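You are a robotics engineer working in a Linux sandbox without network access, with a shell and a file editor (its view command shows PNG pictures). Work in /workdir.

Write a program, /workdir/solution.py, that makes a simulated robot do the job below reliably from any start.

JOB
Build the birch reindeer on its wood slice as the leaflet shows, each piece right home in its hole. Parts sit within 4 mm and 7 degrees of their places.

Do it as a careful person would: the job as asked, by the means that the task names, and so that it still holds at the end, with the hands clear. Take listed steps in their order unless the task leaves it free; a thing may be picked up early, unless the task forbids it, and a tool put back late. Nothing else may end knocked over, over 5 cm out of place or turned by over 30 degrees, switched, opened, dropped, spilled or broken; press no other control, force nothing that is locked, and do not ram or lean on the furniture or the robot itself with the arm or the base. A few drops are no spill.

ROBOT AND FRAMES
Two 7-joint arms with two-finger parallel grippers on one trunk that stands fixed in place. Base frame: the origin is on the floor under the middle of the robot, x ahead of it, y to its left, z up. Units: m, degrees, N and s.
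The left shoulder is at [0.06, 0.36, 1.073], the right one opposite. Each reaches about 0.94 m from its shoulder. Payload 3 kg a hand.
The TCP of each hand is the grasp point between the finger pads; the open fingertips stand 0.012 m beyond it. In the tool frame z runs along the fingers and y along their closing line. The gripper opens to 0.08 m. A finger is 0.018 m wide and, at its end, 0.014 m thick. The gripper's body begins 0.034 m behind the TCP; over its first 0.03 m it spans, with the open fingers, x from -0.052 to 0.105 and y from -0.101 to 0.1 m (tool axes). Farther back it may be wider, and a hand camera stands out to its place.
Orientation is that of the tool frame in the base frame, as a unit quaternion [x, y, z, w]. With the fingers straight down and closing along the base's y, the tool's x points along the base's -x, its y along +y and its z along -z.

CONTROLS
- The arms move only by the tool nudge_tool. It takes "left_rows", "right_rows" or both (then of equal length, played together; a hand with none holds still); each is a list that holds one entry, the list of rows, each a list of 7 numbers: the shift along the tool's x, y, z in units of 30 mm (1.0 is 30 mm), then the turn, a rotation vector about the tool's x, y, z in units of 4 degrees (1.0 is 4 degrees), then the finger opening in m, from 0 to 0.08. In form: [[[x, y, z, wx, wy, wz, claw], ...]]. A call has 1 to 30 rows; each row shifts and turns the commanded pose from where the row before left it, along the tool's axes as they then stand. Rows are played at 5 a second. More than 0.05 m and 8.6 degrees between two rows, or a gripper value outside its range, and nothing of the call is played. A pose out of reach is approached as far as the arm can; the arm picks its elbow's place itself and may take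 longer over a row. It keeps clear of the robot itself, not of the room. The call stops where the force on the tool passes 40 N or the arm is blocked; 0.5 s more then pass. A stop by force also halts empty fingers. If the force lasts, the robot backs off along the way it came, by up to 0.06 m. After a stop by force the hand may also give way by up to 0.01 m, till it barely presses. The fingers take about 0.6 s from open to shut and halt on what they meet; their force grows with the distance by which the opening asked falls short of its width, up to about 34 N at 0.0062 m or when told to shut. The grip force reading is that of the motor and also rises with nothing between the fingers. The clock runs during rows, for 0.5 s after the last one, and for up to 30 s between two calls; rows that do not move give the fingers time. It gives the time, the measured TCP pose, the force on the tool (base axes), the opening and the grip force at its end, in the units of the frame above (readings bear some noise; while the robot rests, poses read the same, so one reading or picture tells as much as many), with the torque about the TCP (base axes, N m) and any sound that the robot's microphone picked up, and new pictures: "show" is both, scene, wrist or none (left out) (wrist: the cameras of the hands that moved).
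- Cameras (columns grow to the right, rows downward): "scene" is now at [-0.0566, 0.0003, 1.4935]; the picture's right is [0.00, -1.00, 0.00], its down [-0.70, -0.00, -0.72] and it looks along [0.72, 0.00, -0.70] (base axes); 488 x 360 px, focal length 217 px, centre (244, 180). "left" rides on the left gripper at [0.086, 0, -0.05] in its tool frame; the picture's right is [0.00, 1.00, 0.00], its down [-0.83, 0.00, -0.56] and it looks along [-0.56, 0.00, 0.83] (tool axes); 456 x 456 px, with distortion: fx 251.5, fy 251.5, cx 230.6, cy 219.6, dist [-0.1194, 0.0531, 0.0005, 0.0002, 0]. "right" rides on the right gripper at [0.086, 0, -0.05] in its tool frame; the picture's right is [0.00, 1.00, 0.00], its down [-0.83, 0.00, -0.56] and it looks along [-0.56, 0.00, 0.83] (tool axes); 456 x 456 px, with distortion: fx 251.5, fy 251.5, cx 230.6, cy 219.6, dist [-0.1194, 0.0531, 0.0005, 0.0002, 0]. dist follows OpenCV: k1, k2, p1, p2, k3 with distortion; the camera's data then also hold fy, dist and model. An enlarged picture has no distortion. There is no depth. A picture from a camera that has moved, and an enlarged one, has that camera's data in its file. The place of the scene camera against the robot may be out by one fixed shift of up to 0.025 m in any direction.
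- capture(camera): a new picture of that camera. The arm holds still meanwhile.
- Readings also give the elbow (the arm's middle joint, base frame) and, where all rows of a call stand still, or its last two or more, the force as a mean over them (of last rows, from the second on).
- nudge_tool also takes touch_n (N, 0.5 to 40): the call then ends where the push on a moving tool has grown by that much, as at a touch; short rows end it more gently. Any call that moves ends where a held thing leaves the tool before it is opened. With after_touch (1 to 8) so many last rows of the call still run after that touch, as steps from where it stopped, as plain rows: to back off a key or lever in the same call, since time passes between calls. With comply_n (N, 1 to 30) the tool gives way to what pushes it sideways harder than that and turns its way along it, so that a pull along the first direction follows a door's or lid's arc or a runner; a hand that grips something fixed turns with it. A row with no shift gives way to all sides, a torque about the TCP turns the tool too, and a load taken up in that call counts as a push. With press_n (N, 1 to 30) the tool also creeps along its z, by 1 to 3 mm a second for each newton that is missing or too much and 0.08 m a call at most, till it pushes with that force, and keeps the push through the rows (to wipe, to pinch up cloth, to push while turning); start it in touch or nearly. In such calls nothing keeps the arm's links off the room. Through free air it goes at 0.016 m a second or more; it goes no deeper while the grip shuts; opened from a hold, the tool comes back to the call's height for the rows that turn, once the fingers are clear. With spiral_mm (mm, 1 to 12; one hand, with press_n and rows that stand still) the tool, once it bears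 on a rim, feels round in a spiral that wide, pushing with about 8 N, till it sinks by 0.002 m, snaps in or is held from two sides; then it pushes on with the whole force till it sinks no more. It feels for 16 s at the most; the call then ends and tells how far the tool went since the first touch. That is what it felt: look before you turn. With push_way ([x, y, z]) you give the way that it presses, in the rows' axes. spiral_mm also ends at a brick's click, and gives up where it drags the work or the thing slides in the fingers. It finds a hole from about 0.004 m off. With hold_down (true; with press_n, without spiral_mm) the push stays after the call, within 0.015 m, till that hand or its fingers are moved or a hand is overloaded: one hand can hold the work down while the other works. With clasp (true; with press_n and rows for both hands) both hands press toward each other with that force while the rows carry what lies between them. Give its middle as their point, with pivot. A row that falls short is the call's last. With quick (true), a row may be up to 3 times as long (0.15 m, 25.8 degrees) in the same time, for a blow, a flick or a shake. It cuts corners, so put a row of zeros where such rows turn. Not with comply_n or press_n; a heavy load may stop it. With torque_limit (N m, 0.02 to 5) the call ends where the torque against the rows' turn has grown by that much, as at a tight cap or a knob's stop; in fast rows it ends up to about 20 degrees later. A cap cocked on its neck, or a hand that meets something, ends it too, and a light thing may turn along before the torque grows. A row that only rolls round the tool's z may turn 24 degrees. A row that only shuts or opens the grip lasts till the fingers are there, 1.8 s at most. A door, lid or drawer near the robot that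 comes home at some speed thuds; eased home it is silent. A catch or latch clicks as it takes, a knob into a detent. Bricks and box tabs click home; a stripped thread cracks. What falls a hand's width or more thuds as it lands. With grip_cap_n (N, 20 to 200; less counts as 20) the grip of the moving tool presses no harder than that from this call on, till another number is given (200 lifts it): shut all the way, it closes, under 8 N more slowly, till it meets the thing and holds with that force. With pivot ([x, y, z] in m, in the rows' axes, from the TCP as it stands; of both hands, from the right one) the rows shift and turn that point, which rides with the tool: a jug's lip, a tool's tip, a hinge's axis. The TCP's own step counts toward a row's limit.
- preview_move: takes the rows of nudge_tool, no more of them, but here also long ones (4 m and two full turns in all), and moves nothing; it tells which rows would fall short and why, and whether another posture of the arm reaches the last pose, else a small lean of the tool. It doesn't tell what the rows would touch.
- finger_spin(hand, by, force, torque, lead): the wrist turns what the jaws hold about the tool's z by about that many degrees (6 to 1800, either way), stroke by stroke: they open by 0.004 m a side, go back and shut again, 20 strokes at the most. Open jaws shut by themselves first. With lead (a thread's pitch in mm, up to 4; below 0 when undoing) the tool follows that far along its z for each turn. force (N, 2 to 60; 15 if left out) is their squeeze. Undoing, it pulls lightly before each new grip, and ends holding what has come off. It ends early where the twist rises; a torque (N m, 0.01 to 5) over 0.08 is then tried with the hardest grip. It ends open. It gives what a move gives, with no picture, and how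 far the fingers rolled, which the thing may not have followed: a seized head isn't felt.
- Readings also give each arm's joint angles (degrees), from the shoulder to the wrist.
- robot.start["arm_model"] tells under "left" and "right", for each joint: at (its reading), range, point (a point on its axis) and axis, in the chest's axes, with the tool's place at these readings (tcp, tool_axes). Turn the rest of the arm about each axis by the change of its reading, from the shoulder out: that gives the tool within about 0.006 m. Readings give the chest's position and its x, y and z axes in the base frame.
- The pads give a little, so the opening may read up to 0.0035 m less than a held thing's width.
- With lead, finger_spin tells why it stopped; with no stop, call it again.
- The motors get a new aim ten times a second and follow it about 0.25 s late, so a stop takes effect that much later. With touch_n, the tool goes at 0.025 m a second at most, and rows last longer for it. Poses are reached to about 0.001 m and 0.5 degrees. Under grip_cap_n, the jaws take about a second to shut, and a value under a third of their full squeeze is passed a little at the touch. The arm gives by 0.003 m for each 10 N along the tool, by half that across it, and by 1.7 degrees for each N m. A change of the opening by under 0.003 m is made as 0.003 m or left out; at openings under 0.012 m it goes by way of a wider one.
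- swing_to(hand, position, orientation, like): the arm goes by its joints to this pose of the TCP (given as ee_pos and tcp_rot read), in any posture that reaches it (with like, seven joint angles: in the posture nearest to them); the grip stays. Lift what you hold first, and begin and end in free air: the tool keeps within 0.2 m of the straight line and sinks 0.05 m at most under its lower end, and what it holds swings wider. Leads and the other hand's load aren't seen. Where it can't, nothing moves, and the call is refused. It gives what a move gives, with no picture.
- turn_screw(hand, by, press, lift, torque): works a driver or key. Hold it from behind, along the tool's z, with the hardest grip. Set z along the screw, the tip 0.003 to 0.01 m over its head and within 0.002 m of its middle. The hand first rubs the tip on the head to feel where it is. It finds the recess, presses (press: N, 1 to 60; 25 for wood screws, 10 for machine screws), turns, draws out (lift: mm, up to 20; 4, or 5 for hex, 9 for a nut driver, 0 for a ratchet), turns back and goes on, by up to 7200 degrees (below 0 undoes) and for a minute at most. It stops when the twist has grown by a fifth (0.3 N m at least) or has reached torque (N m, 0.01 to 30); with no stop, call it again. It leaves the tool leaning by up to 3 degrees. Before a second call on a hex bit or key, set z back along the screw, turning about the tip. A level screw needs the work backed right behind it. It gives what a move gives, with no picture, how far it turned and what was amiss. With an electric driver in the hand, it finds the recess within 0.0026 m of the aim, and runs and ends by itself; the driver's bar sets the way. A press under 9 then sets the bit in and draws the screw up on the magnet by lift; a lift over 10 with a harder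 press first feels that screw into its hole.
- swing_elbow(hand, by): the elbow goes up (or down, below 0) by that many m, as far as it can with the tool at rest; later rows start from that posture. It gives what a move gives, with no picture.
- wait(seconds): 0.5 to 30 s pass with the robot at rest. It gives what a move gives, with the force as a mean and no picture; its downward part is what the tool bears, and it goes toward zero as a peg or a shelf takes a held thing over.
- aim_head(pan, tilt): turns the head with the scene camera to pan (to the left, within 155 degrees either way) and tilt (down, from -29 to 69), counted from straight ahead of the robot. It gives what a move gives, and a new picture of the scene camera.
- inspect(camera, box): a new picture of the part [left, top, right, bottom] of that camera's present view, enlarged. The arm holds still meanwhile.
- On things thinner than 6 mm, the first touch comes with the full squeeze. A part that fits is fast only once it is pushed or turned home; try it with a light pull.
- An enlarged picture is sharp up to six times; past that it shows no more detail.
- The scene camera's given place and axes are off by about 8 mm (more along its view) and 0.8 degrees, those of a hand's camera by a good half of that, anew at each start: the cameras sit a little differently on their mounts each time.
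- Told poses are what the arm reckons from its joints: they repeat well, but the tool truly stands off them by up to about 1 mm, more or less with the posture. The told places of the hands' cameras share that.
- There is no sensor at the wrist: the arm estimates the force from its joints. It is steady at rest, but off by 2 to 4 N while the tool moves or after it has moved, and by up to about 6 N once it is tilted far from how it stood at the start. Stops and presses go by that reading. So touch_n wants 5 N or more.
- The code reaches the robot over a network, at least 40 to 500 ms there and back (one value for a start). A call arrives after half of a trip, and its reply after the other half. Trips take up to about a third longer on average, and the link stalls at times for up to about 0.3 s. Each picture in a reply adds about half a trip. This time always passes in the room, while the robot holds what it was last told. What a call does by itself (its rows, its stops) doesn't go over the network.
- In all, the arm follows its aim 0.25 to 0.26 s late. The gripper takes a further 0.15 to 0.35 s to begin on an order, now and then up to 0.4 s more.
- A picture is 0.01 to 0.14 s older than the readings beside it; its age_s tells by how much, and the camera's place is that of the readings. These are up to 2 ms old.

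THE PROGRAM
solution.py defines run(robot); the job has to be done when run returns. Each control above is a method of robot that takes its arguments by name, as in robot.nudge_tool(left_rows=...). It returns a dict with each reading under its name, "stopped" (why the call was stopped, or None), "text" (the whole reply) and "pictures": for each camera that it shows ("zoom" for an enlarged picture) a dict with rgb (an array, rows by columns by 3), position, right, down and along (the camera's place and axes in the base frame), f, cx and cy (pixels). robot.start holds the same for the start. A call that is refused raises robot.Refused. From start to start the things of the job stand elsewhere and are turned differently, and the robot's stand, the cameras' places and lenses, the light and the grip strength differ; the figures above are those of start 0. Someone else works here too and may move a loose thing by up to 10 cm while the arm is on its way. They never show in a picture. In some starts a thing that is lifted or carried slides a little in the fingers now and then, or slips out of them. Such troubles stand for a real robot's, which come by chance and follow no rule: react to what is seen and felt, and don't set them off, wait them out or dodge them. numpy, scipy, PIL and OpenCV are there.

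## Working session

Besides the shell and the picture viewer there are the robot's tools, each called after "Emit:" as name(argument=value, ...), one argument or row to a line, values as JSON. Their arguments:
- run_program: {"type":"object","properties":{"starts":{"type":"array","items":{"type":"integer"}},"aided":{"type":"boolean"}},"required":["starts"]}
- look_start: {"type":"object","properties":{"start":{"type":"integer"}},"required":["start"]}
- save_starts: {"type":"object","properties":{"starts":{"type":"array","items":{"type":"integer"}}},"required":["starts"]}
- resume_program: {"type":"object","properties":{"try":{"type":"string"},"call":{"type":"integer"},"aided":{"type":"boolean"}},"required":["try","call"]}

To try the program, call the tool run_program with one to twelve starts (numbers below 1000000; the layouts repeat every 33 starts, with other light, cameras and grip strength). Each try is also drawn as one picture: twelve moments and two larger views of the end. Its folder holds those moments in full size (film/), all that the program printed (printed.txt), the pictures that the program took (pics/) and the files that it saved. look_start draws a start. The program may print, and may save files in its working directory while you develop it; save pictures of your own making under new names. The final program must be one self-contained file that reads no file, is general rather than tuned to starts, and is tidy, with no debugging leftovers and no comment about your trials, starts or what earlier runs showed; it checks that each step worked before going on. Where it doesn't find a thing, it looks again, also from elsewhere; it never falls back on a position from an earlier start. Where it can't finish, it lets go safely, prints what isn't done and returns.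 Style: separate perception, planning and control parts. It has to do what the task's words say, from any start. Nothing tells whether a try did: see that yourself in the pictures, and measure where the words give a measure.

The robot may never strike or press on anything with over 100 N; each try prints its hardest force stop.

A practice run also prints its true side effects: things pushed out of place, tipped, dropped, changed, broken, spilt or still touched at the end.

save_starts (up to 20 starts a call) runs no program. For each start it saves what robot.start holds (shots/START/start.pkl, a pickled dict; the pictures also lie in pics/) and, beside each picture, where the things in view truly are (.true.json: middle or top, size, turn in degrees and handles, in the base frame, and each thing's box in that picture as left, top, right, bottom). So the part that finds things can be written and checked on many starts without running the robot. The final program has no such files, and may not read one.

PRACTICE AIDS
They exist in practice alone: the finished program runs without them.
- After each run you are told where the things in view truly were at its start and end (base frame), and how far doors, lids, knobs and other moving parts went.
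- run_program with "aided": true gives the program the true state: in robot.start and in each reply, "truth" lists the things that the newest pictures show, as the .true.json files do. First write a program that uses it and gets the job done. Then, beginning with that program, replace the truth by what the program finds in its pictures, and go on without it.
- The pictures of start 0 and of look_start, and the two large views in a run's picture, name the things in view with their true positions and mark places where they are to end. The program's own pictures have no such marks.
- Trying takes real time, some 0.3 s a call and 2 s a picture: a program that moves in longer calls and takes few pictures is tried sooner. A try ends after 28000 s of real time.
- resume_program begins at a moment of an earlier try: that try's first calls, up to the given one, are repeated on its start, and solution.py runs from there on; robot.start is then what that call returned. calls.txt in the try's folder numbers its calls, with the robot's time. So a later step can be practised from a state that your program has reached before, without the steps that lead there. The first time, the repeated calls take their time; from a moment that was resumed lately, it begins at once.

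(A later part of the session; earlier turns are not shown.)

```bash
cd /workdir; sed -n 331,649p src/40_planning.py
```

```text
    pose, ample = (moved(part.pose, SHORT_OF_HOME * way), 5 * MM) if seated else (part.pose, 14 * MM)
    tools = np.array([pose @ kind.symmetries @ grip.pose for grip in grips]).reshape(-1, 4, 4)
    q, strain = np.zeros((len(tools), 7)), np.where(tools[:, 2, 2] < 0.2, 0.0, np.inf)
    lift = shift(*way * (kind.entry + 20 * MM))
    for step, poses in enumerate((tools, tools @ shift(z=-APPROACH), lift @ tools)):
        open_ = np.isfinite(strain)
        q[open_], more = arm.solve(poses[open_], q[open_] if step else None)
        strain[open_] = np.maximum(strain[open_], more + 0.4 * (1 + poses[open_, 2, 2]))
        spines = spines if step else arm.spines(q)
    for failed in space.shunned:
        strain += 2 * (np.abs((tools - failed)[:, :3] * (1, 1, 1, 10)).max((1, 2)) < 0.15)
    stands = []
    for grip, members in zip(grips, np.arange(len(tools)).reshape(-1, len(kind.symmetries))):
        best = Stand(np.inf)
        for k in members[np.argsort(strain[members])]:
            if strain[k] >= best.cost - 0.05:
                break
            cost, worst = strain[k], np.array([ample, ample])
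            for offset in (0 * Z, -0.015 * tools[k, :3, 2], -0.04 * tools[k, :3, 2], 0.015 * way, lift[:3, 3]):
                if cost < best.cost:
                    room = space.room(gripper_hulls(grip.opening), moved(tools[k], offset), spines[k] + offset, ample)
                    worst = np.minimum(worst, room)
                    cost = strain[k] + tightness(worst[0], 6 * MM) + tightness(worst[1], ample)
            if cost < best.cost:
                best = Stand(cost, tools[k])
        stands.append(best)
    return stands


def costs(stands):
    return np.array([stand.cost for stand in stands])


@dataclass
class Transfer:
    """How a part gets into the hand that will put it in: by passing it on, or by way of a stop on the table."""
    cost: float
    hand: Hand = None
    grip: Grip = None
    tool: np.ndarray = None
    passes: list = field(default_factory=list)      # the grips of the hands that take it over, in turn
    stopover: np.ndarray = None
    push: np.ndarray = None                         # if set, the part is not taken up but pushed by this offset


def plan_transfer(world, part, place):
    """The cheapest way to bring a loose part to its place."""
    kind, space = part.kind, Space(world, [part])
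    grips = grips_for(part)
    dislike, unfit = np.array([(grip.cost, np.inf if grip.rough else 0) for grip in grips]).T
    picks = {hand: plan_stands(space, hand, part, grips) for hand in world.hands}
    puts = {hand: costs(plan_stands(space, hand, place, grips, True)) + unfit for hand in world.hands}

    def cheapest(onward):
        """The best transfer, given for each hand what it costs to go on from each grip."""
        totals = {hand: costs(picks[hand]) + dislike + onward[hand] for hand in world.hands}
        hand = min(totals, key=lambda h: totals[h].min())
        k = totals[hand].argmin()
        return k, Transfer(totals[hand][k], hand, grips[k], picks[hand][k].tool)

    _, best = cheapest(puts)
    if best.cost > 6 and not kind.spins:
        onward, choices, passing = puts, [], 5 + passing_costs(grips) + dislike + unfit
        for _ in range(2):
            options = {hand: passing + onward[world.other(hand)] for hand in world.hands}
            onward = {hand: options[hand].min(1) for hand in world.hands}
            choices.insert(0, {hand: options[hand].argmin(1) for hand in world.hands})
            k, transfer = cheapest(onward)
            giver = transfer.hand
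            for choice in choices:
                k, giver = choice[giver][k], world.other(giver)
                transfer.passes.append(grips[k])
            best = min(best, transfer, key=lambda t: t.cost)
    if best.cost > 8 and kind is not ANTLER:
        for spot in (spot for rest in kind.firm_rests for spot in free_spots(world, space, kind, rest)[:8]):
            there = {hand: costs(plan_stands(space, hand, spot, grips)) for hand in world.hands}
            rest = min((there[hand] + dislike + puts[hand]).min() for hand in world.hands)
            _, transfer = cheapest({hand: 4 + there[hand] + rest for hand in world.hands})
            transfer.stopover = spot.pose
            best = min(best, transfer, key=lambda t: t.cost)
    return best


def plan_rescue(world, part):
    """A way to get a part out of a tight spot: any hold on it, and a roomy place to lay it as it lies now; a pin
    that stands on its ball is left leaning, to fall over. Failing that, a log may be pushed."""
    space, best = Space(world, [part]), Transfer(np.inf)
    grips = rough_grips(part) + (grips_for(part) if part.kind in LOGS else [])
    tip_over = turn(Y, 30 * part.on_its_ball)
    spots = free_spots(world, space, part.kind, tip_over @ frame(part.pose[:3, :3]))[:8]
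    for hand in world.hands if grips else ():
        picks = plan_stands(space, hand, part, grips)
        for k in np.argsort(costs(picks) + [grip.cost for grip in grips])[:4]:
            for spot in spots:
                cost = 15 + picks[k].cost + grips[k].cost + plan_stands(space, hand, spot, [grips[k]])[0].cost
                if cost < best.cost:
                    best = Transfer(cost, hand, grips[k], picks[k].tool, stopover=spot.pose)
    return min(best, plan_push(world, part), key=lambda t: t.cost) if best.cost > 25 and part.kind in LOGS else best


def plan_push(world, part):
    """A way to push a log that no hand can take, along the table to where one can."""
    space, grips, best = Space(world, [part]), grips_for(part), Transfer(np.inf)
    for way in (sign * unit(axis * (1, 1, 0)) for axis in part.pose[:3, :3].T if abs(axis[2]) < 0.3 for sign in (1, -1)):
        pushers = pushing_grips(part, way)
        starts = {hand: plan_stands(space, hand, part, pushers) for hand in world.hands}
        for distance in np.arange(20, 81, 12) * MM:
            there = part.at(shift(*distance * way))
            if not world.on_table(there.points) or space.tree.query(there.points)[0].min() < 5 * MM:
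                break
            totals = {hand: costs(starts[hand]) + costs(plan_stands(space, hand, there, pushers)) for hand in world.hands}
            hand = min(totals, key=lambda h: totals[h].min())
            k, cost = totals[hand].argmin(), 20 + totals[hand].min()
            if cost < best.cost:
                cost += min((costs(plan_stands(space, h, there, grips)) + [g.cost for g in grips]).min() for h in world.hands)
            if cost < best.cost:
                best = Transfer(cost, hand, pushers[k], starts[hand][k].tool, push=distance * way)
    return best


def plan_fetch(world, seat):
    """The loose part to bring to a seat next, and how: one that has fallen onto the slice, or else the easiest."""
    parts = [part for part in world.loose if part.kind is seat.kind]
    parts = [part for part in parts if world.over_slice(part.position)] or parts
    plans = [(part, plan_transfer(world, part, world.place_of(seat))) for part in parts]
    if all(transfer.cost > 25 for _, transfer in plans):
        plans += [(part, plan_rescue(world, part)) for part, _ in plans]
    return min(plans, key=lambda plan: plan[1].cost, default=(None, Transfer(np.inf)))


def plan_facing(world):
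    """The slice's holes let the reindeer face either way. Gives the slice's pose for the way that is easier
    to build, and the parts that will be hemmed in when their turn comes."""
    def forecast(pose):
        trial, effort, hemmed_in = replace(world, slice=Thing(SLICE, pose), built={}, loose=list(world.loose)), 0.0, []
        for seat in SEATS:
            if seat.kind is not LEG:
                plans = [(plan_transfer(trial, t, trial.place_of(seat)).cost, t) for t in trial.loose if t.kind is seat.kind]
                cost, part = min(plans, key=lambda plan: plan[0], default=(0.0, None))
                trial.loose = [t for t in trial.loose if t is not part and t.kind is not LEG]
                effort += min(cost, 50)
                hemmed_in += [part] if cost > 25 and seat.kind is not ANTLER else []
            trial.built[seat] = trial.place_of(seat)
        return effort, pose, hemmed_in

    return min(forecast(world.slice.pose), forecast(world.slice.pose @ turn(Z, 180)), key=lambda f: f[0])[1:]


def plan_put_down(world, hand):
    """The pose in which a hand can leave what it holds: back where it was, at rest on a free spot of the table,
    or else just over one, as it lies in the fingers."""
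    kind, space = hand.load.kind, space_of(world, hand)
    hand_low = min(apply(DOWN, hull.points)[:, 2].min() for hull in hand.hulls)
    over = shift(z=apply(DOWN, hand.load.points)[:, 2].min() - hand_low + SKIM)
    resting = (spot for rest in kind.firm_rests for spot in free_spots(world, space, kind, rest))
    as_held = (spot.at(over) for yaw in (0, 90, 180, 270)
               for spot in free_spots(world, space, kind, frame((turn(Z, yaw) @ DOWN @ hand.load.pose)[:3, :3])))
    for spot in itertools.chain([] if kind in PINS else [hand.origin], resting, as_held):
        if plan_stands(space, hand, spot, [hand.grip])[0].cost < 6:
            return spot.pose
    raise Trouble(f"there is no place to put the {kind.name} down")


def free_spots(world, space, kind, rest):
    """Places on the table where a part can be put down, roomy ones within easy reach of both arms first."""
    rest = moved(rest, -apply(rest, kind.points)[:, 2].min() * Z)
    marks, spots = spread(kind.points, 60), []
    for x, y in itertools.product(*(np.arange(low + 0.015, high, 0.02) for low, high in world.extent.T)):
        for yaw in range(0, 360 if abs(rest[2, 2]) < 0.99 or not kind.spins else 1, 45):
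            pose = shift(x, y, world.table) @ turn(Z, yaw) @ rest
            room = space.tree.query(apply(pose, marks), distance_upper_bound=45 * MM)[0].min()
            if room > 15 * MM and world.on_table(apply(pose, marks)):
                spots.append((np.hypot(x - 0.55, y) - 6 * min(room, 45 * MM), pose))
    chosen = []
    for _, pose in sorted(spots, key=lambda s: s[0]):
        if len(chosen) < 24 and all(gap(pose, c.pose)[0] > 0.05 or gap(pose, c.pose)[1] > 60 for c in chosen):
            chosen.append(Thing(kind, pose))
    return chosen


def plan_meeting(world, giver, grip):
    """A pose for the giving hand in free air, over the table if that can be, at which the other can take its load
    by a grip."""
    taker, space = world.other(giver), Space(world)
    relative = giver.load.pose @ grip.pose
    places = [shift(x, y, world.table + z) for x in (0.5, 0.57, 0.64) for y in (-0.08, 0.08, 0.2) for z in (0.22, 0.32)]
    tools = np.concatenate([place @ ATTITUDES for place in places])
    tools = tools[(tools @ relative)[:, 2, 2] < 0.2]
    (q, strain), (their_q, their_strain) = giver.arm.solve(tools), taker.arm.solve(tools @ relative)
    strain += their_strain + 3 * (tools[:, 2, 3] - world.table) + 2 * (tools[:, 0, 3] < world.extent[0, 0] + 0.02)
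    for k in np.argsort(strain)[:np.isfinite(strain).sum()]:
        own, theirs = giver.arm.spines(q[[k]])[0], taker.arm.spines(their_q[[k]])[0]
        apart = np.linalg.norm(own[:, None] - theirs, axis=-1).min()
        if (apart > 3 * ARM_RADIUS and min(space.room(giver.hulls, tools[k], own, 0.05)) > 0.04
                and min(space.room(taker.hulls, tools[k] @ relative, theirs, 0.05)) > 0.04):
            return tools[k]
    raise Trouble(f"the hands cannot meet to pass the {giver.load.kind.name}")


# ---------- where to look from ----------

def plan_outlooks(world, hand, target, distances, room, spins=1, lowest=10):
    """Free tool poses from which a hand's camera looks at a point, with their costs: the easiest for each
    direction of view, so many degrees above the level at least, and each of so many ranges of the camera's roll."""
    sights = [CAMERA_MOUNT[:3, 3] + d * apply(turn(Y, -angle), Z) for d in distances for angle in (12, 30, 48)]
    tools = np.concatenate([shift(*target) @ ATTITUDES @ shift(*-sight) for sight in sights])
    tools = tools[tools[:, 2, 3] > world.table + 0.11]
    q, cost = hand.arm.solve(tools)
    outward = (tools @ CAMERA_MOUNT)[:, :3, 3] - target
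    distance = np.linalg.norm(outward, axis=1)
    cost += 5 * distance + 0.7 * (1 + tools[:, 2, 2])
    slope, bearing = np.arcsin(outward[:, 2] / distance), np.arctan2(outward[:, 1], outward[:, 0])
    roll = np.arctan2(tools[:, 1, 0], tools[:, 0, 0]) % (2 * np.pi)
    bins = np.c_[slope // 0.35, bearing * np.cos(slope // 0.35 * 0.35) // 0.45, roll * spins // (2 * np.pi)]
    space, hulls, found, tries = space_of(world, hand), hand.hulls, {}, collections.Counter()
    for k in np.argsort(cost)[:np.isfinite(cost).sum()]:
        key = tuple(bins[k])
        if key not in found and tries[key] < 5 and slope[k] > np.radians(lowest):
            tries[key] += 1
            if min(space.room(hulls, tools[k], hand.arm.spines(q[[k]])[0], room)) >= room:
                found[key] = Stand(cost[k], tools[k])
    return list(found.values())


def survey_stations(world, hand):
    """Tool poses from which a hand's camera looks down on its half of the table, from near and from far."""
    stations = {"left": [(0.60, 0.44, 0, 12), (0.60, 0.24, 0, 12), (0.80, 0.44, -150, 16), (0.80, 0.24, 180, 16),
                         (0.80, 0.05, 180, 22)],
                "right": [(0.60, -0.33, 0, 12), (0.60, -0.14, 0, 12), (0.59, 0.04, 0, 8), (0.80, -0.14, 180, 16),
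                          (0.80, -0.33, 150, 16)]}
    return [shift(x, y, world.table + 0.39) @ turn(Z, yaw) @ turn(Y, lean) @ DOWN @ shift(*-CAMERA_MOUNT[:3, 3])
            for x, y, yaw, lean in stations[hand.name]]


def parking(world, hand):
    return shift(0.5, 1.4 * hand.arm.shoulder[1], world.table + 0.32) @ DOWN


def is_parked(world, hand):
    return gap(hand.tool, parking(world, hand))[0] < 0.02


def varied(stands, count):
    """So many tool poses, easy ones, that are turned as differently as can be."""
    chosen = [min(stands, key=lambda s: s.cost).tool] if stands else []
    while len(chosen) < min(count, len(stands)):
        chosen.append(max(stands, key=lambda s: min(gap(s.tool, c)[1] for c in chosen) - 12 * s.cost).tool)
    return chosen


def plan_review(world, hand):
    """Two tool poses from which a hand's camera sees the reindeer's parts best between them."""
    middle, parts = joined(world.reindeer).points.mean(0), world.reindeer[-7:]
    middle[2] = (world.table + max(t.points[:, 2].max() for t in parts)) / 2
    stands = plan_outlooks(world, hand, middle, (0.3, 0.36), 50 * MM, lowest=25)
    chosen = []

    def doubt(stand):
        views = [hand.outlook(s.tool) for s in chosen + [stand]]
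        return 0.3 * stand.cost + np.mean([uncertainty([EdgeFinder(v, world.blockers([t])) for v in views], t,
                                                       STANDING_LEEWAY if t.kind is SLICE else SEATED_LEEWAY.about(t.pose),
                                                       t.position) for t in parts]) / (0.2 * MM)

    while len(chosen) < min(2, len(stands)):
        chosen.append(min((s for s in stands if not any(s is c for c in chosen)), key=doubt))
    return [stand.tool for stand in chosen]


def plan_side_looks(world, hand, tool):
    """Roomy tool poses beside and above one that waits over a part, the lowest first."""
    poses = [moved(tool @ shift(y=side * (40 + rise / 2) * MM), rise * MM * Z) for rise in (30, 70, 120) for side in (1, -1)]
    space, hulls, (q, strain) = space_of(world, hand), hand.hulls, hand.arm.solve(poses)
    return [pose for pose, spine, cost in zip(poses, hand.arm.spines(q), strain)
            if np.isfinite(cost) and min(space.room(hulls, pose, spine, 20 * MM)) >= 20 * MM]


def plan_study(world, part):
    """The hand that has the easier look at a part, and two tool poses from which it sees it."""
    options = {hand: plan_outlooks(world, hand, part.position, (0.2, 0.28), 40 * MM, lowest=45) for hand in world.hands}
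    hand = max(options, key=lambda h: len(options[h]))
    return hand, varied(options[hand], 2)


def plan_peek(world, hand, seat, gate):
    """A tool pose a little before the gate of a seat, from which its own camera sees best where the seat is."""
    place, guides = world.place_of(seat), world.guides(seat)
    way, guide, blockers = place.pose[:3, 2], joined(guides), world.blockers(guides)
    sideways = gate[:3, 1]
    offsets = [back * MM * way + side * MM * sideways + ahead * MM * np.cross(way, sideways)
               for back in ((22, 34) if seat.kind in PEGS else (14, 30))
               for side, ahead in ((0, 0), (25, 0), (-25, 0), (55, 0), (-55, 0), (0, 25), (0, -25))]
    space, hulls, best = space_of(world, hand), hand.hulls, Stand(np.inf, moved(gate, offsets[0]))
    q, strain = hand.arm.solve([moved(gate, offset) for offset in offsets])
    for offset, spine, cost in zip(offsets, hand.arm.spines(q), strain):
        tool, over = moved(gate, offset), moved(gate, (offset @ way) * way)
        room = min(min(space.room(hulls, pose, spine, 12 * MM)) for pose in line(over, tool, 10 * MM))
        finder = EdgeFinder(hand.outlook(tool), blockers + hand.load.at(tool).solids)
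        doubt = uncertainty([finder], guide, GUIDE_LEEWAY, place.mouth)
        cost = 0.3 * cost + tightness(room - 2 * MM, 10 * MM) + doubt / (0.2 * MM) + np.linalg.norm(offset) / (40 * MM)
        if cost < best.cost:
            best = Stand(cost, tool)
    return best.tool


def plan_witness(world, holder, guides, earlier):
    """Poses from which the other hand's camera adds to what the holder's own and earlier views show of its load,
    and also sees some guides; the best first."""
    witness, held, guide = world.other(holder), holder.held, joined(guides) if guides else None
    known = [EdgeFinder(view, world.blockers()) for view in (holder.outlook(holder.tool), *earlier)]
    in_the_way, stands = holder.solids(holder.tool), plan_outlooks(world, witness, held.tip, (0.2, 0.27, 0.36), 60 * MM)
    for stand in stands:
        view = witness.outlook(stand.tool)
        view.focal, view.centre = view.framing(held.tip, 60 * MM)
        doubt = uncertainty(known + [EdgeFinder(view, world.blockers() + in_the_way)], held, holder.load_leeway, held.tip)
        if guide:
            finder = EdgeFinder(view, world.blockers(guides) + in_the_way + held.solids)
            doubt += 0.25 * uncertainty([finder], guide, ARMS_LEEWAY, held.tip)
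        stand.cost = 0.4 * stand.cost + doubt / (0.15 * MM)
    return [stand.tool for stand in sorted(stands, key=lambda s: s.cost)]
```

```bash
cd /workdir; sed -n 1,300p src/60_job.py
```

```text
# ======================================================================================
# The job
# ======================================================================================

GATE = 2 * MM               # how far before its hole a part is lined up
LEAST_SUPPORT = 0.42        # below this a sighting is not believed
PROUD_LIMIT = 2.5 * MM      # a part that stands farther out of its hole is pushed home
GROPING = [(0, 0), (0, 0), (0, 1.2), (0, -1.2), (1.2, 0), (-1.2, 0)]       # the aim in mm after so many misses


class Builder:
    """Carries out the leaflet's steps, checks each, and starts over from what it sees when one goes wrong."""

    def __init__(self, robot):
        self.rig = Rig(robot)
        self.world = World(*self.rig.hands)
        self.prepared = self.approved = False
        self.pushes = collections.Counter()     # how often each part has had to be pushed home

    @property
    def open_seats(self):
        return [seat for seat in SEATS if seat not in self.world.built]

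    @property
    def holder(self):
        return next((hand for hand in self.world.hands if hand.load), None)

    def work(self):
        setbacks = collections.Counter()
        while not self.approved and sum(setbacks.values()) < 36 and max(setbacks.values(), default=0) < 12:
            try:
                if not self.prepared:
                    self.prepare()
                elif setbacks:
                    self.take_stock(setbacks[len(self.world.built)])
                if not (self.world.built or self.holder):
                    self.lay_out()
                while self.open_seats:
                    self.add(self.open_seats[0])
                self.approve()
            except Trouble as trouble:
                print(f"Setback: {trouble}.")
                setbacks[len(self.world.built)] += 1

    def wind_up(self):
        """Lets go safely, draws the hands back and tells how things stand."""
        for hand in sorted(self.world.hands, key=lambda h: bool(h.load)):
            try:
                if hand.load:
                    self.put_down(hand)
                self.park(hand)
            except Trouble as trouble:
                print(f"Not done: clearing the {hand.name} hand, as {trouble}.")
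        if self.approved:
            print("The reindeer is built, and every piece was seen in its place.")
        else:
            print("Not done:", ", ".join(seat.kind.name for seat in self.open_seats) or "the final check")

    # ---------- moving about ----------

    def travel(self, hand, goal, floor=0.11):
        """Goes to a goal, and higher up if the robot refuses the way."""
        for rise in (0, 0.08):
            with contextlib.suppress(Refusal):
                return self.rig.follow(hand, self.clear_way(hand, goal, floor + rise))
        return self.rig.follow(hand, self.clear_way(hand, goal, 0.3))

    def clear_way(self, hand, goal, floor):
        """A route to a goal. The other hand makes way if it has to and is empty."""
        world, other = self.world, self.world.other(hand)
        try:
            return plan_route(world, hand, goal, floor)
        except NoRoute:
            if other.load or is_parked(world, other):
                raise
        self.rig.follow(other, plan_route(world, other, parking(world, other), floor))
        return plan_route(world, hand, goal, floor)

    def visit(self, hand, goals, floor=0.11):
        """Goes to those of the goals in turn to which there is a free way, and yields at each."""
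        for goal in goals:
            with contextlib.suppress(NoRoute):
                self.travel(hand, goal, floor)
                yield hand

    def go_to_any(self, hand, goals):
        """Goes to the first of the goals to which there is a free way, and tells whether there was one."""
        return next(self.visit(hand, goals), None) is not None

    @contextlib.contextmanager
    def trying(self, tool):
        """Notes a tool pose as one to be avoided, if what is done with it goes wrong."""
        try:
            yield
        except Trouble:
            self.world.shunned.append(tool)
            raise

    def park(self, hand, floor=0.11):
        if not hand.load:
            if not is_parked(self.world, hand):
                self.travel(hand, parking(self.world, hand), floor)
            self.rig.set_fingers(hand, FULLY_OPEN)

    def take(self, hand, tool, grip):
        """Comes in along the fingers and shuts them on a part; backs out again if that does not feel right."""
        before = tool @ shift(z=-APPROACH)
        self.rig.glide(hand, before, 8 * MM)
        try:
            if self.rig.home_in(hand, tool, tool[:3, 3], tool[:3, 2], (8 * MM, 3 * MM), touch_n=12) > 2.2 * MM:
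                raise Trouble(f"something keeps the {hand.name} hand from its goal")
            self.rig.set_fingers(hand, 0.0)
            if not max(0.0 if grip.rough else grip.width - 5 * MM, 2 * MM) < hand.opening < grip.width + 2 * MM:
                raise Trouble(f"the fingers shut to {hand.opening / MM:.1f} mm, not to {grip.width / MM:.0f} mm")
        except Trouble:
            self.rig.set_fingers(hand, grip.opening)
            self.rig.glide(hand, before, 8 * MM)
            raise

    def let_go(self, hand, opening):
        hand.load = None
        self.rig.set_fingers(hand, opening)
        if hand.opening < opening - 3 * MM:
            self.rig.play(hand, [self.rig.aim[hand]], rest=4)
        with contextlib.suppress(NoRoute):
            self.rig.glide(hand, self.rig.aim[hand] @ shift(z=-APPROACH), 8 * MM, rest=3)

    # ---------- finding things ----------

    def prepare(self):
        """Finds the slice, tunes both cameras on it, and finds all else."""
        world = self.world
        views = self.look_over_table()
        survey = world.survey([view for _, view in views])
        found = survey.find({SLICE: 1})
        if not found:
            raise Trouble("the wood slice is not to be seen")
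        world.slice, world.clutter = found[0], survey.clutter(found)
        poses = [self.tune_camera(hand) for hand in world.hands]
        world.slice.pose = twisted(poses[0], difference(*poses) / 2)
        world.table = world.slice.position[2] - SLICE_HEIGHT
        self.find_parts([replace(view, mount=hand.mount) for hand, view in views])
        footprints = np.concatenate([t.points[:, :2] for t in world.things() if t.kind is not ANTLER])
        world.extent = np.array([footprints.min(0), footprints.max(0)])
        self.prepared = True

    def look_over_table(self):
        views, floor = [], TALLEST + 0.02
        for hand in self.world.hands:
            self.park(self.world.other(hand), floor)
            self.rig.set_fingers(hand, FULLY_OPEN)
            for _ in self.visit(hand, survey_stations(self.world, hand), floor):
                views.append((hand, self.rig.wide_picture(hand)))
        return views

    def tune_camera(self, hand):
        """Learns how a camera sits on its hand from views of the slice, and gives the slice's pose."""
        world = self.world
        self.park(world.other(hand))
        tools = varied(plan_outlooks(world, hand, world.slice.position, (0.18, 0.24), 45 * MM, 6), 6)
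        views = [self.rig.close_up(hand, world.slice.points, 15 * MM) for _ in self.visit(hand, tools)]
        pose = world.slice.pose
        for search, leeway in ((measure_strayed, UNTUNED_LEEWAY), (measure, ARMS_LEEWAY)):
            sightings = {view: search([EdgeFinder(view, [])], SLICE, pose, leeway) for view in views}
            sightings = {view: sighting for view, sighting in sightings.items() if sighting.support > LEAST_SUPPORT}
            if len(sightings) < 4:
                raise Trouble(f"the {hand.name} camera shows the slice too seldom")
            mount, pose, misfit = calibrate(list(sightings), list(sightings.values()))
            views = [replace(view, mount=mount) for view in views]
        if misfit > 0.8 * MM:
            raise Trouble(f"the {hand.name} camera's views of the slice disagree by {misfit / MM:.1f} mm")
        hand.mount, world.slice.pose = mount, pose
        return pose

    def find_parts(self, views):
        world, survey = self.world, self.world.survey(views)
        wanted = {kind: kind.count - sum(t.kind is kind for t in world.reindeer) for kind in KINDS}
        world.loose = survey.find(wanted, world.reindeer, world.refuted)
        for part in world.loose:
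            if (pose := part.kind.at_rest(part.pose, world.ground_under(part.position))) is not None:
                part.pose = part.kind.tidied(pose)
        world.clutter = survey.clutter(world.things())
        if not len(world.foreign) and len(world.loose) == sum(wanted.values()):
            world.foreign = world.clutter

    def take_stock(self, failures):
        """After a setback: finds out anew where the reindeer is, what is on it, and where the loose parts are."""
        world = self.world
        if self.holder:
            with contextlib.suppress(NoRoute):
                self.park(world.other(self.holder))
            if failures < 3:
                self.back_away(self.holder)
                self.mend(self.find_reindeer(world.other(self.holder)), 6)
                return
            self.put_down(self.holder)
        if failures % 4 == 0:
            world.foreign = np.zeros((0, 3))        # a part may have been taken for clutter
        views = [view for _, view in self.look_over_table()]
        faults = self.find_reindeer(world.hands[failures % 2], views)
        self.find_parts(views)
        self.mend(faults, 6)

    def back_away(self, hand):
        """Takes a loaded hand up and towards its shoulder, out of the other camera's way."""
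        inward = unit((hand.arm.shoulder - self.world.slice.position) * (1, 1, 0))
        spot = self.world.slice.position + 0.16 * inward + 0.2 * Z
        self.go_to_any(hand, [frame(attitude[:3, :3], spot) for attitude in (hand.tool, DOWN)])

    def find_reindeer(self, hand, wide_views=()):
        world = self.world
        self.park(world.other(hand))
        self.rig.set_fingers(hand, FULLY_OPEN)
        if not wide_views:
            tools = varied(plan_outlooks(world, hand, world.slice.position, (0.4,), 80 * MM, lowest=50), 3)
            wide_views = [self.rig.wide_picture(hand) for _ in self.visit(hand, tools, 0.2)]
        for found in world.survey(wide_views).find({SLICE: 1}):
            offset = (found.position - world.slice.position) * (1, 1, 0)
            if np.linalg.norm(offset) > 8 * MM:
                world.move_together(world.reindeer, moved(world.slice.pose, offset))
        return self.review(hand)

    def review(self, hand):
        """Looks at the reindeer from two sides and brings the list of its parts up to date. Gives their faults."""
        world, views, faults = self.world, self.look_at_reindeer(hand), {}
        for seat in self.open_seats:
            seen = self.sight(seat, world.settled_in(seat), views)
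            if seen.samples < 40 or seen.support < 0.55:
                break
            world.built[seat] = Thing(seat.kind, seen.pose)
            print(f"The {seat.kind.name} is in its hole after all.")
        hidden_neck = any(seat.kind is HEAD for seat in world.built)
        for seat in [seat for seat in SEATS if seat in world.built and not (seat.kind is NECK and hidden_neck)]:
            faults[seat] = self.check(seat, views) if world.bears(seat) else None
            if faults[seat] is None:
                print(f"The {seat.kind.name} is no longer in its place.")
                del world.built[seat], faults[seat]
        return faults

    def look_at_reindeer(self, hand):
        """Finds where the reindeer stands as a whole, and gives views of it that agree with that."""
        world, views = self.world, []
        for _ in self.visit(hand, plan_review(world, hand)):
            firm = [t for t in world.reindeer if t.kind in (SLICE, LEG, BODY)]
            shown = world.reindeer + [world.place_of(seat) for seat in self.open_seats[:1]]
            view = self.rig.close_up(hand, np.concatenate([t.points for t in shown]), 20 * MM)
            finder = EdgeFinder(view, world.blockers(firm) + (self.holder.held.solids if self.holder else []))
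            base = joined(firm)
            seen = (measure([finder], base.kind, base.pose, GUIDE_LEEWAY) if views
                    else measure_turned([finder], base.kind, base.pose, GUIDE_LEEWAY, base.pose))
            if seen.support > 0.35:
                if not views:
                    world.move_together(world.reindeer, seen.pose)
                views.append(replace(view, tool=world.slice.pose @ inverse(seen.pose) @ view.tool))
        if not views:
            raise Trouble("the slice and what stands on it are not to be seen where they were")
        return views

    def sight(self, seat, part, views):
        """Measures a part that is thought to be in its seat. The head may have turned on its neck."""
        if seat.kind is HEAD:
            finders = [EdgeFinder(view, self.world.blockers(self.world.riding_on(part))) for view in views]
            return measure_turned(finders, HEAD, part.pose, WOBBLE_LEEWAY.about(part.pose), frame(None, part.tip))
        finders = [EdgeFinder(view, self.world.blockers([part])) for view in views]
        return measure(finders, seat.kind, part.pose, SEATED_LEEWAY.about(part.pose))

    def check(self, seat, views):
        """How far a part stands out of its hole and is turned in it; None if it is not there."""
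        world = self.world
        part, place = world.built[seat], world.place_of(seat)
        seen = self.sight(seat, part, views)
        if seen.samples < 25:
            return 0.0, 0.0
        if seen.support < 0.3:
            return None
        world.move_together(world.riding_on(part) if seat.kind is HEAD else [part], seen.pose)
        return (part.tip - place.tip) @ place.pose[:3, 2], heading(part.pose[:3, 0] @ place.pose[:3, :3]) * (not seat.kind.spins)

    def look_closely(self, hand, part):
        return self.rig.close_up(hand, part.points, (20 if part.kind in PINS else 14) * MM)

    def examine(self, hand, part, tool):
        """Measures a loose part from one side and from the tool pose at which the hand then waits."""
        views = [self.look_closely(hand, part)] if self.go_to_any(hand, plan_side_looks(self.world, hand, tool)) else []
        self.travel(hand, tool)
        self.verify(part, views + [self.look_closely(hand, part)])

    def study(self, part):
        """Measures a loose part from wherever it can be seen."""
        hand, tools = plan_study(self.world, part)
        self.park(self.world.other(hand))
        self.rig.set_fingers(hand, FULLY_OPEN)
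        views = [self.look_closely(hand, part) for _ in self.visit(hand, tools)]
        if views:
            self.verify(part, views)

    def verify(self, part, views):
        """Corrects the pose of a loose part by close views of it. It has to be there still in the last."""
```

```bash
cd /workdir; sed -n 301,589p src/60_job.py; cat src/50_control.py
```

```text
        world, kind = self.world, part.kind
        finders = [EdgeFinder(view, world.blockers([part])) for view in views]
        seen = measure_loose(finders, part, world.ground_under(part.position))
        if seen.support < LEAST_SUPPORT:
            world.refuted.append(part)
        latest = fit(finders[-1:], kind, seen.pose, seen.pose, STILL_LEEWAY)
        if seen.support < LEAST_SUPPORT or (latest.samples > 15 and latest.support < 0.35):
            raise Trouble(f"the {kind.name} is not where it was")
        part.pose = kind.tidied(seen.pose)

    # ---------- one step of the leaflet ----------

    def lay_out(self):
        """Decides which way the reindeer faces, and moves out what it would hem in."""
        world = self.world
        world.slice.pose, hemmed_in = plan_facing(world)
        for part, _ in itertools.product(hemmed_in, range(5)):
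            if part in world.loose and np.isfinite((transfer := plan_rescue(world, part)).cost):
                self.fetch(part, transfer)

    def add(self, seat):
        if self.holder and self.holder.load.kind is not seat.kind:
            self.put_down(self.holder)
        tried = []
        while not self.holder and len(tried) < 6:
            part, transfer = plan_fetch(self.world, seat)
            if part and not np.isfinite(transfer.cost):
                self.study(part)
                part, transfer = plan_fetch(self.world, seat)
            if not np.isfinite(transfer.cost):
                raise Trouble(f"no way was found to bring the {seat.kind.name} to its place" if part
                              else f"no {seat.kind.name} is to be seen")
            self.fetch(part, transfer)
            tried.append(transfer.tool)
        if not self.holder:
            self.world.shunned += tried
            raise Trouble(f"the {seat.kind.name} could not be taken up")
        self.put_in(self.holder, seat)
        print(f"The {seat.kind.name} is in.")

    def fetch(self, part, transfer):
        """Takes up a part. Ends with empty hands if it lies otherwise than thought, or has to be moved first."""
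        world, rig = self.world, self.rig
        hand, planned = transfer.hand, part.pose
        self.park(world.other(hand))
        rig.set_fingers(hand, transfer.grip.opening)
        with self.trying(transfer.tool):
            self.examine(hand, part, transfer.tool @ shift(z=-APPROACH))
            tool = part.kind.aligned(part.pose, planned) @ inverse(planned) @ transfer.tool
            room = Space(world, [part]).room(hand.hulls, tool, hand.arm.spines(hand.joints[None])[0], 2 * MM)
            if gap(tool, transfer.tool)[0] > 6 * MM or gap(tool, transfer.tool)[1] > 6 or min(room) < 0:
                return
            if transfer.push is not None:
                self.push_along(hand, part, tool, transfer.push)
                return
            self.take(hand, tool, transfer.grip)
        world.loose.remove(part)
        hand.load, hand.origin = centred(part.at(inverse(hand.tool)), transfer.grip), part
        rig.push(hand, 30 * MM * Z, 6 * MM)
        for grip in transfer.passes:
            self.pass_on(self.holder, grip)
        if transfer.stopover is not None:
            self.put_down(hand, transfer.stopover)

    def push_along(self, hand, part, tool, offset):
        """Sets the fingers behind a part and slides it over the table."""
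        try:
            self.rig.home_in(hand, tool, tool[:3, 3], tool[:3, 2], (8 * MM,), touch_n=12)
            self.rig.glide(hand, moved(self.rig.aim[hand], offset + PUSH_GAP * unit(offset)), 4 * MM, touch_n=15)
            part.pose = moved(part.pose, offset)
        finally:
            self.rig.push(hand, -PUSH_GAP * unit(offset), 4 * MM)
            self.let_go(hand, self.rig.claw[hand])

    def put_down(self, hand, pose=None):
        """Sets what a hand holds on the table, or back into its block."""
        world, rig = self.world, self.rig
        part = Thing(hand.load.kind, plan_put_down(world, hand) if pose is None else pose)
        stand, = plan_stands(space_of(world, hand), hand, part, [hand.grip])
        if stand.tool is None:
            raise Trouble(f"the {part.kind.name} cannot be put down as it is held")
        part, drop = hand.load.at(stand.tool), (19 if part.kind in BLOCKS and abs(part.pose[2, 2]) > 0.9 else 3) * MM
        self.travel(hand, moved(stand.tool, (drop + 20 * MM) * Z))
        with contextlib.suppress(Trouble):
            self.look_at_load(hand)
        self.park(world.other(hand))
        over = moved(part.pose @ inverse(hand.load.pose), drop * Z)
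        with contextlib.suppress(Trouble):
            rig.home_in(hand, over, part.tip + drop * Z, -Z, (6 * MM, 3 * MM), touch_n=10)
            rig.glide(hand, moved(rig.aim[hand], -drop * Z), 1.3 * MM, touch_n=8)
        world.loose.append(part)
        self.let_go(hand, hand.grip.opening if hand.load else FULLY_OPEN)

    def pass_on(self, giver, grip):
        """Has the other hand take a part over by a given grip."""
        world, taker = self.world, self.world.other(giver)
        self.park(taker)
        self.travel(giver, plan_meeting(world, giver, grip))
        self.look_at_load(giver)
        self.rig.set_fingers(taker, grip.opening)
        self.travel(taker, giver.held.pose @ grip.pose @ shift(z=-APPROACH))
        finder = EdgeFinder(self.rig.close_up(taker, giver.held.points, 10 * MM), world.blockers())
        seen = measure([finder], giver.load.kind, giver.held.pose, PASSING_LEEWAY.about(giver.tool))
        if seen.support < 0.35:
            raise Trouble(f"the {taker.name} camera does not show the {giver.load.kind.name} in the other hand")
        self.take(taker, seen.pose @ grip.pose, grip)
        taker.load, taker.origin = centred(Thing(giver.load.kind, inverse(taker.tool) @ seen.pose), grip), giver.origin
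        self.let_go(giver, giver.grip.opening)
        self.park(giver)

    def side_views(self, holder, points, count, guides=()):
        """So many pictures by the other hand of these points of a load, each from where it adds most."""
        witness, views = self.world.other(holder), []
        self.rig.set_fingers(witness, FULLY_OPEN)
        while len(views) < count and self.go_to_any(witness, plan_witness(self.world, holder, guides, views)[:12]):
            views.append(self.rig.close_up(witness, points, 8 * MM))
        return views

    def joint_views(self, hand, points, error):
        """Pictures of these points by a hand, and by the other hand if the error of its arm is known."""
        views = [self.rig.close_up(hand, points, 8 * MM)]
        return views + ([] if error is None else [self.rig.close_up(self.world.other(hand), points, 8 * MM).shifted(error)])

    def look_at_load(self, hand):
        self.weigh_up(hand, self.side_views(hand, hand.held.points, 1) + [self.rig.close_up(hand, hand.held.points, 8 * MM)])

    def weigh_up(self, hand, views):
        """Measures how a part sits in the fingers."""
        seen = measure_held([EdgeFinder(view, self.world.blockers()) for view in views], hand.held, hand.tool, hand.load_leeway)
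        if seen.support < 0.35:
            raise Trouble(f"the pictures do not show how the {hand.load.kind.name} sits in the fingers")
        hand.load = Thing(hand.load.kind, inverse(hand.tool) @ seen.pose)

    def find_guides(self, hand, seat, views):
        """Measures the built parts that show where a seat is. Gives them as one thing, its leeway and what may hide it."""
        world, guides = self.world, self.world.guides(seat)
        guide, blockers = joined(guides), world.blockers(guides) + hand.held.solids
        leeway = WOBBLE_LEEWAY.about(guide.pose) if seat.parent is HEAD else GUIDE_LEEWAY
        seen = measure([EdgeFinder(view, blockers) for view in views], guide.kind, guide.pose, leeway)
        if seen.support < LEAST_SUPPORT:
            raise Trouble(f"the {guide.kind.name} is not where it was")
        world.move_together(world.riding_on(guides[0]), seen.pose)
        return Thing(guide.kind, seen.pose), leeway, blockers

    def line_up(self, hand, seat):
        """Measures a seat and the part for it in the same pictures, from three sides for a snug fit. Gives the
        error of the other arm where that has come to stand, if the pictures tell it."""
        world, site = self.world, self.world.site(seat, hand)
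        others = self.side_views(hand, site, 1 + seat.snug, world.guides(seat))
        own, errors = self.rig.close_up(hand, site, 8 * MM), {}
        guide, leeway, blockers = self.find_guides(hand, seat, [own])
        mouth = world.place_of(seat).mouth
        for view in others:
            also = measure([EdgeFinder(view, blockers)], guide.kind, guide.pose, replace(leeway, shifts=ARMS_LEEWAY.shifts))
            if also.support > LEAST_SUPPORT:
                errors[view] = mouth - apply(also.pose @ inverse(guide.pose), mouth)
        self.weigh_up(hand, [own] + [view.shifted(error) for view, error in errors.items()])
        if not errors:
            return None
        subjects = (guide, leeway, blockers), (hand.held, hand.load_leeway, world.blockers())
        (guide_pose, load_pose), errors = fit_together(own, errors, subjects)
        world.move_together(world.riding_on(world.guides(seat)[0]), guide_pose)
        hand.load.pose = inverse(hand.tool) @ load_pose
        return errors.get(others[-1])

    def put_in(self, hand, seat):
        """Brings a held part before its hole, lines it up by sight, slides it home and lets go."""
        world, misses = self.world, 0
        for _ in range(len(GROPING)):
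            place = world.place_of(seat)
            stand, = plan_stands(Space(world), hand, place, [hand.grip], True)
            if not np.isfinite(stand.cost):
                raise Trouble(f"the {seat.kind.name} cannot be put in as it is held")
            turned = frame((inverse(place.pose) @ stand.tool @ hand.load.pose)[:3, :3])
            self.park(world.other(hand))
            with self.trying(stand.tool):
                self.travel(hand, plan_peek(world, hand, seat, moved(stand.tool, (seat.kind.entry + GATE) * place.pose[:3, 2])))
            error = self.line_up(hand, seat)
            home = world.place_of(seat).pose @ at_mm(*GROPING[misses]) @ turned @ inverse(hand.load.pose)
            if gap(home, stand.tool)[0] < 7 * MM and gap(home, stand.tool)[1] < 5:
                if self.slide_in(hand, seat, home, error):
                    break
                misses += 1
        else:
            raise Trouble(f"the {seat.kind.name} does not go into its hole")
        world.built[seat] = part = world.settled_in(seat)
        self.let_go(hand, hand.grip.opening)
        fault = self.check(seat, self.joint_views(hand, part.points, error))
        if fault is None:
            del world.built[seat]
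            raise Trouble(f"the {seat.kind.name} is not in its hole")
        self.mend({seat: fault}, 6)

    def slide_in(self, hand, seat, home, error):
        """Slides a part into its hole in short stages; backs out and gives False if it does not enter."""
        rig, place = self.rig, self.world.place_of(seat)
        out, entry = place.pose[:3, 2], seat.kind.entry
        gate = moved(home, (entry + GATE) * out)
        over = moved(gate, max(8 * MM, (hand.tool[:3, 3] - gate[:3, 3]) @ out) * out)
        rig.play(hand, line(rig.aim[hand], over, 8 * MM, 2.0))
        for _ in range(3 if seat.snug else 1):
            if rig.home_in(hand, gate, place.mouth, -out, np.array((7, 4.5, 3, 1.5) if seat.snug else (5, 2)) * MM) < 0.65 * MM:
                break
        aim, depth = rig.aim[hand], -GATE
        stages = np.linspace(4.5 * MM, entry - SHORT_OF_HOME * out[2], int(entry / (6 * MM)) + 1)
        try:
            for count, stage in enumerate(stages):
                rig.glide(hand, moved(aim, -(GATE + stage) * out), 1.3 * MM)
                if seat.snug and count < 2:
                    depth = 0.0
                    if not self.has_entered(hand, seat, error, stage / 2):
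                        break
                depth = entry - (hand.tool[:3, 3] - home[:3, 3]) @ out
                if stage - depth > 2 * MM:
                    break
        except Trouble:
            if not hand.load:
                raise
        if depth < 5 * MM:
            rig.glide(hand, over, 2.5 * MM)
            return False
        rig.push(hand, max(0.0, (hand.tool[:3, 3] - rig.aim[hand][:3, 3]) @ out - 0.5 * MM) * out, 2 * MM)
        return True

    def has_entered(self, hand, seat, error, depth):
        """Whether pictures show the part's plug so deep in the hole, rather than pushing the work away or giving way."""
        views = self.joint_views(hand, self.world.site(seat, hand), error)
        self.find_guides(hand, seat, views)
        self.weigh_up(hand, views)
        place = self.world.place_of(seat)
        offset = (hand.held.tip - place.mouth) @ place.pose[:3, :3]
        return np.hypot(offset[0], offset[1]) < 1 * MM + depth / 2 and offset[2] < -depth

    def mend(self, faults, twist_allowed):
        """Corrects the first part that is not right home or not straight, and gives its seat if there is one."""
        for seat, (proud, twist) in faults.items():
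            if proud > PROUD_LIMIT or (seat.kind is HEAD and abs(twist) > twist_allowed):
                self.correct(seat, proud, twist)
                return seat
        return None

    def correct(self, seat, proud, twist):
        """Takes hold of a part in its hole, if a free hand can reach it, to turn it straight and push it home.
        The joints' play takes up some of a push, so each goes farther than the one before."""
        world, part = self.world, self.world.built[seat]
        space, grips = Space(world, [part]), usable_grips(seat.kind)
        _, hand, grip, tool = min(((stand.cost + grip.cost, hand, grip, stand.tool) for hand in world.hands if not hand.load
                                   for grip, stand in zip(grips, plan_stands(space, hand, part, grips))), key=lambda o: o[0])
        if tool is None:
            return
        self.park(world.other(hand))
        self.rig.set_fingers(hand, grip.opening)
        self.travel(hand, tool @ shift(z=-APPROACH))
        finder = EdgeFinder(self.rig.close_up(hand, part.points, 10 * MM), world.blockers([part]))
        seen = Thing(seat.kind, measure([finder], seat.kind, part.pose, ARMS_LEEWAY).pose)
        self.take(hand, seen.pose @ inverse(part.pose) @ tool, grip)
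        axis = frame(seen.pose[:3, :3], seen.tip)
        change = axis @ shift(z=-max(0.0, proud - SHORT_OF_HOME)) @ turn(Z, -twist) @ inverse(axis)
        self.pushes[seat] += 1
        beyond = -2 * MM * min(self.pushes[seat], 3) * (proud > PROUD_LIMIT) * axis[:3, 2]
        try:
            self.rig.play(hand, line(self.rig.aim[hand], moved(change @ self.rig.aim[hand], beyond), 0.7 * MM, 0.7), rest=2)
            world.move_together(world.riding_on(part), change @ part.pose)
        finally:
            self.let_go(hand, grip.opening)

    def approve(self):
        """Looks the finished reindeer over, and mends what is not right home or not straight."""
        world = self.world
        for attempt in range(4):
            hand = sorted(world.hands, key=lambda h: np.linalg.norm(h.arm.shoulder - world.slice.position))[attempt % 2]
            self.park(world.other(hand))
            self.rig.set_fingers(hand, FULLY_OPEN)
            faults = self.review(hand)
            if self.open_seats:
                raise Trouble("a part has come off again")
            wrong = self.mend(faults, 2)
            if not wrong:
                self.approved = True
                return
        raise Trouble(f"the {wrong.kind.name} does not stay right in its place")


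def run(robot):
    builder = Builder(robot)
    try:
        builder.work()
    finally:
        builder.wind_up()


# ======================================================================================
# Control
# ======================================================================================

class Rig:
    """Moves the hands and takes their pictures, and keeps what is known of them up to date."""

    def __init__(self, robot):
        self.robot, start = robot, robot.start
        chest = frame(np.array(start["chest axes"]).T, start["chest position"])
        self.hands = []
        for name in ("left", "right"):
            picture = start["pictures"][name]
            lens = picture["f"], np.array([picture["cx"], picture["cy"]]), len(picture["rgb"])
            self.hands.append(Hand(name, Arm(start["arm_model"][name], chest), lens, CAMERA_MOUNT))
        self.note(start)
        self.aim = {hand: hand.tool for hand in self.hands}         # the commanded poses
        self.claw = {hand: FULLY_OPEN for hand in self.hands}       # the commanded openings

    def note(self, reply):
        for hand in self.hands:
            hand.tool = frame(Rotation.from_quat(reply[f"{hand.name}_tcp_rot"]).as_matrix(), reply[f"{hand.name}_ee_pos"])
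            hand.joints = np.radians(reply[f"{hand.name}_joint angles"])
            hand.opening = max(0.0, reply[f"{hand.name}_width"])

    def order(self, hand, goal, control, /, **arguments):
        """Has one of the robot's controls take a hand to a goal. Any stop is a Trouble, and so is a lost load."""
        try:
            reply = control(**arguments)
        except self.robot.Refused as reason:
            raise Refusal(f"a move of the {hand.name} hand was refused: {reason}") from None
        self.note(reply)
        short = "out of reach" in reply["text"]
        self.aim[hand] = hand.tool if short or reply["stopped"] else goal
        if hand.load and hand.opening < 2 * MM:
            name, hand.load = hand.load.kind.name, None
            raise Trouble(f"the {name} is no longer in the {hand.name} hand")
        if reply["stopped"]:
            raise Trouble(f"the {hand.name} hand was stopped: {reply['stopped']}")
        if short:
            raise NoRoute(f"the {hand.name} hand fell short of its goal")

    def play(self, hand, poses, rest=0, **options):
        """Leads a hand through poses and lets it rest for so many rows."""
        poses = list(poses) + list(poses[-1:]) * rest
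        for first in range(0, len(poses), 30):
            path = [self.aim[hand]] + poses[first:first + 30]
            steps = [difference(a, b) for a, b in zip(path, path[1:])]
            rows = [[*(step[:3] / 0.03).tolist(), *(np.degrees(step[3:]) / 4).tolist(), float(self.claw[hand])]
                    for step in steps]
            self.order(hand, path[-1], self.robot.nudge_tool, **{f"{hand.name}_rows": [rows]}, **options)

    def follow(self, hand, route):
        """Goes along a route. It crosses by the joints, so that the forearm is where the plan has left room for it."""
        self.play(hand, route.up)
        for pose, joints in route.across:
            self.order(hand, pose, self.robot.swing_to, hand=hand.name, position=pose[:3, 3].tolist(),
                       orientation=Rotation.from_matrix(pose[:3, :3]).as_quat().tolist(), like=np.degrees(joints).tolist())
            planned, actual = hand.arm.spines(np.array([joints, hand.joints]))
            if np.linalg.norm(planned - actual, axis=1).max() > 40 * MM:
                raise NoRoute(f"the {hand.name} arm does not take the planned posture")
        self.play(hand, route.down or [self.aim[hand]], rest=3)

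    def glide(self, hand, goal, stride, rest=0, **options):
        self.play(hand, line(self.aim[hand], goal, stride, 4.0), rest, **options)

    def push(self, hand, offset, stride, rest=0):
        self.glide(hand, moved(self.aim[hand], offset), stride, rest)

    def home_in(self, hand, goal, point, way, halts, **options):
        """Comes to a goal along a way, with halts at these distances before it. At each it takes out what
        friction in the joints leaves of an error, as judged at a point that rides with the tool. Gives the miss."""
        bias, lever = np.zeros(3), apply(inverse(goal), point)
        for halt in (*halts, 0.0):
            target = moved(goal, -halt * way)
            self.glide(hand, moved(target, bias), 5 * MM, **options)
            miss = apply(target, lever) - apply(hand.tool, lever)
            bias = np.clip(bias + 0.75 * miss, -3 * MM, 3 * MM)
        return np.linalg.norm(miss)

    def set_fingers(self, hand, opening):
        if abs(self.claw[hand] - opening) > 0.1 * MM or opening > hand.opening + 2 * MM:
            self.claw[hand] = opening
            self.play(hand, [self.aim[hand]])

    def picture(self, hand, box):
        zoom = self.robot.inspect(camera=hand.name, box=[int(side) for side in box])["pictures"]["zoom"]
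        solids = hand.solids(hand.tool)[:-1] + [s for h in self.hands if h is not hand for s in h.solids(h.tool)]
        return View(zoom["rgb"].astype(np.float32), zoom["f"], np.array([zoom["cx"], zoom["cy"]]) - 0.5,
                    hand.tool, hand.mount, solids)

    def wide_picture(self, hand):
        """All that a hand's camera sees beyond the fingers."""
        _, (middle, _), width = hand.lens
        side = 3 * width // 4
        return self.picture(hand, [middle - side // 2, 0, middle - side // 2 + side, side])

    def close_up(self, hand, points, margin):
        """An enlarged picture of these points and a margin around them."""
        focal, _, width = hand.lens
        pixels, depth = hand.outlook(hand.tool).project(points)
        low, high = np.clip([pixels.min(0), pixels.max(0)], 0, width)
        side = int(np.clip((high - low).max() + 2 * margin * focal / np.median(depth), width / 6 + 1, width))
        corner = np.clip((low + high - side) / 2, 0, width - side).astype(int)
        return self.picture(hand, [*corner, *(corner + side)])
```

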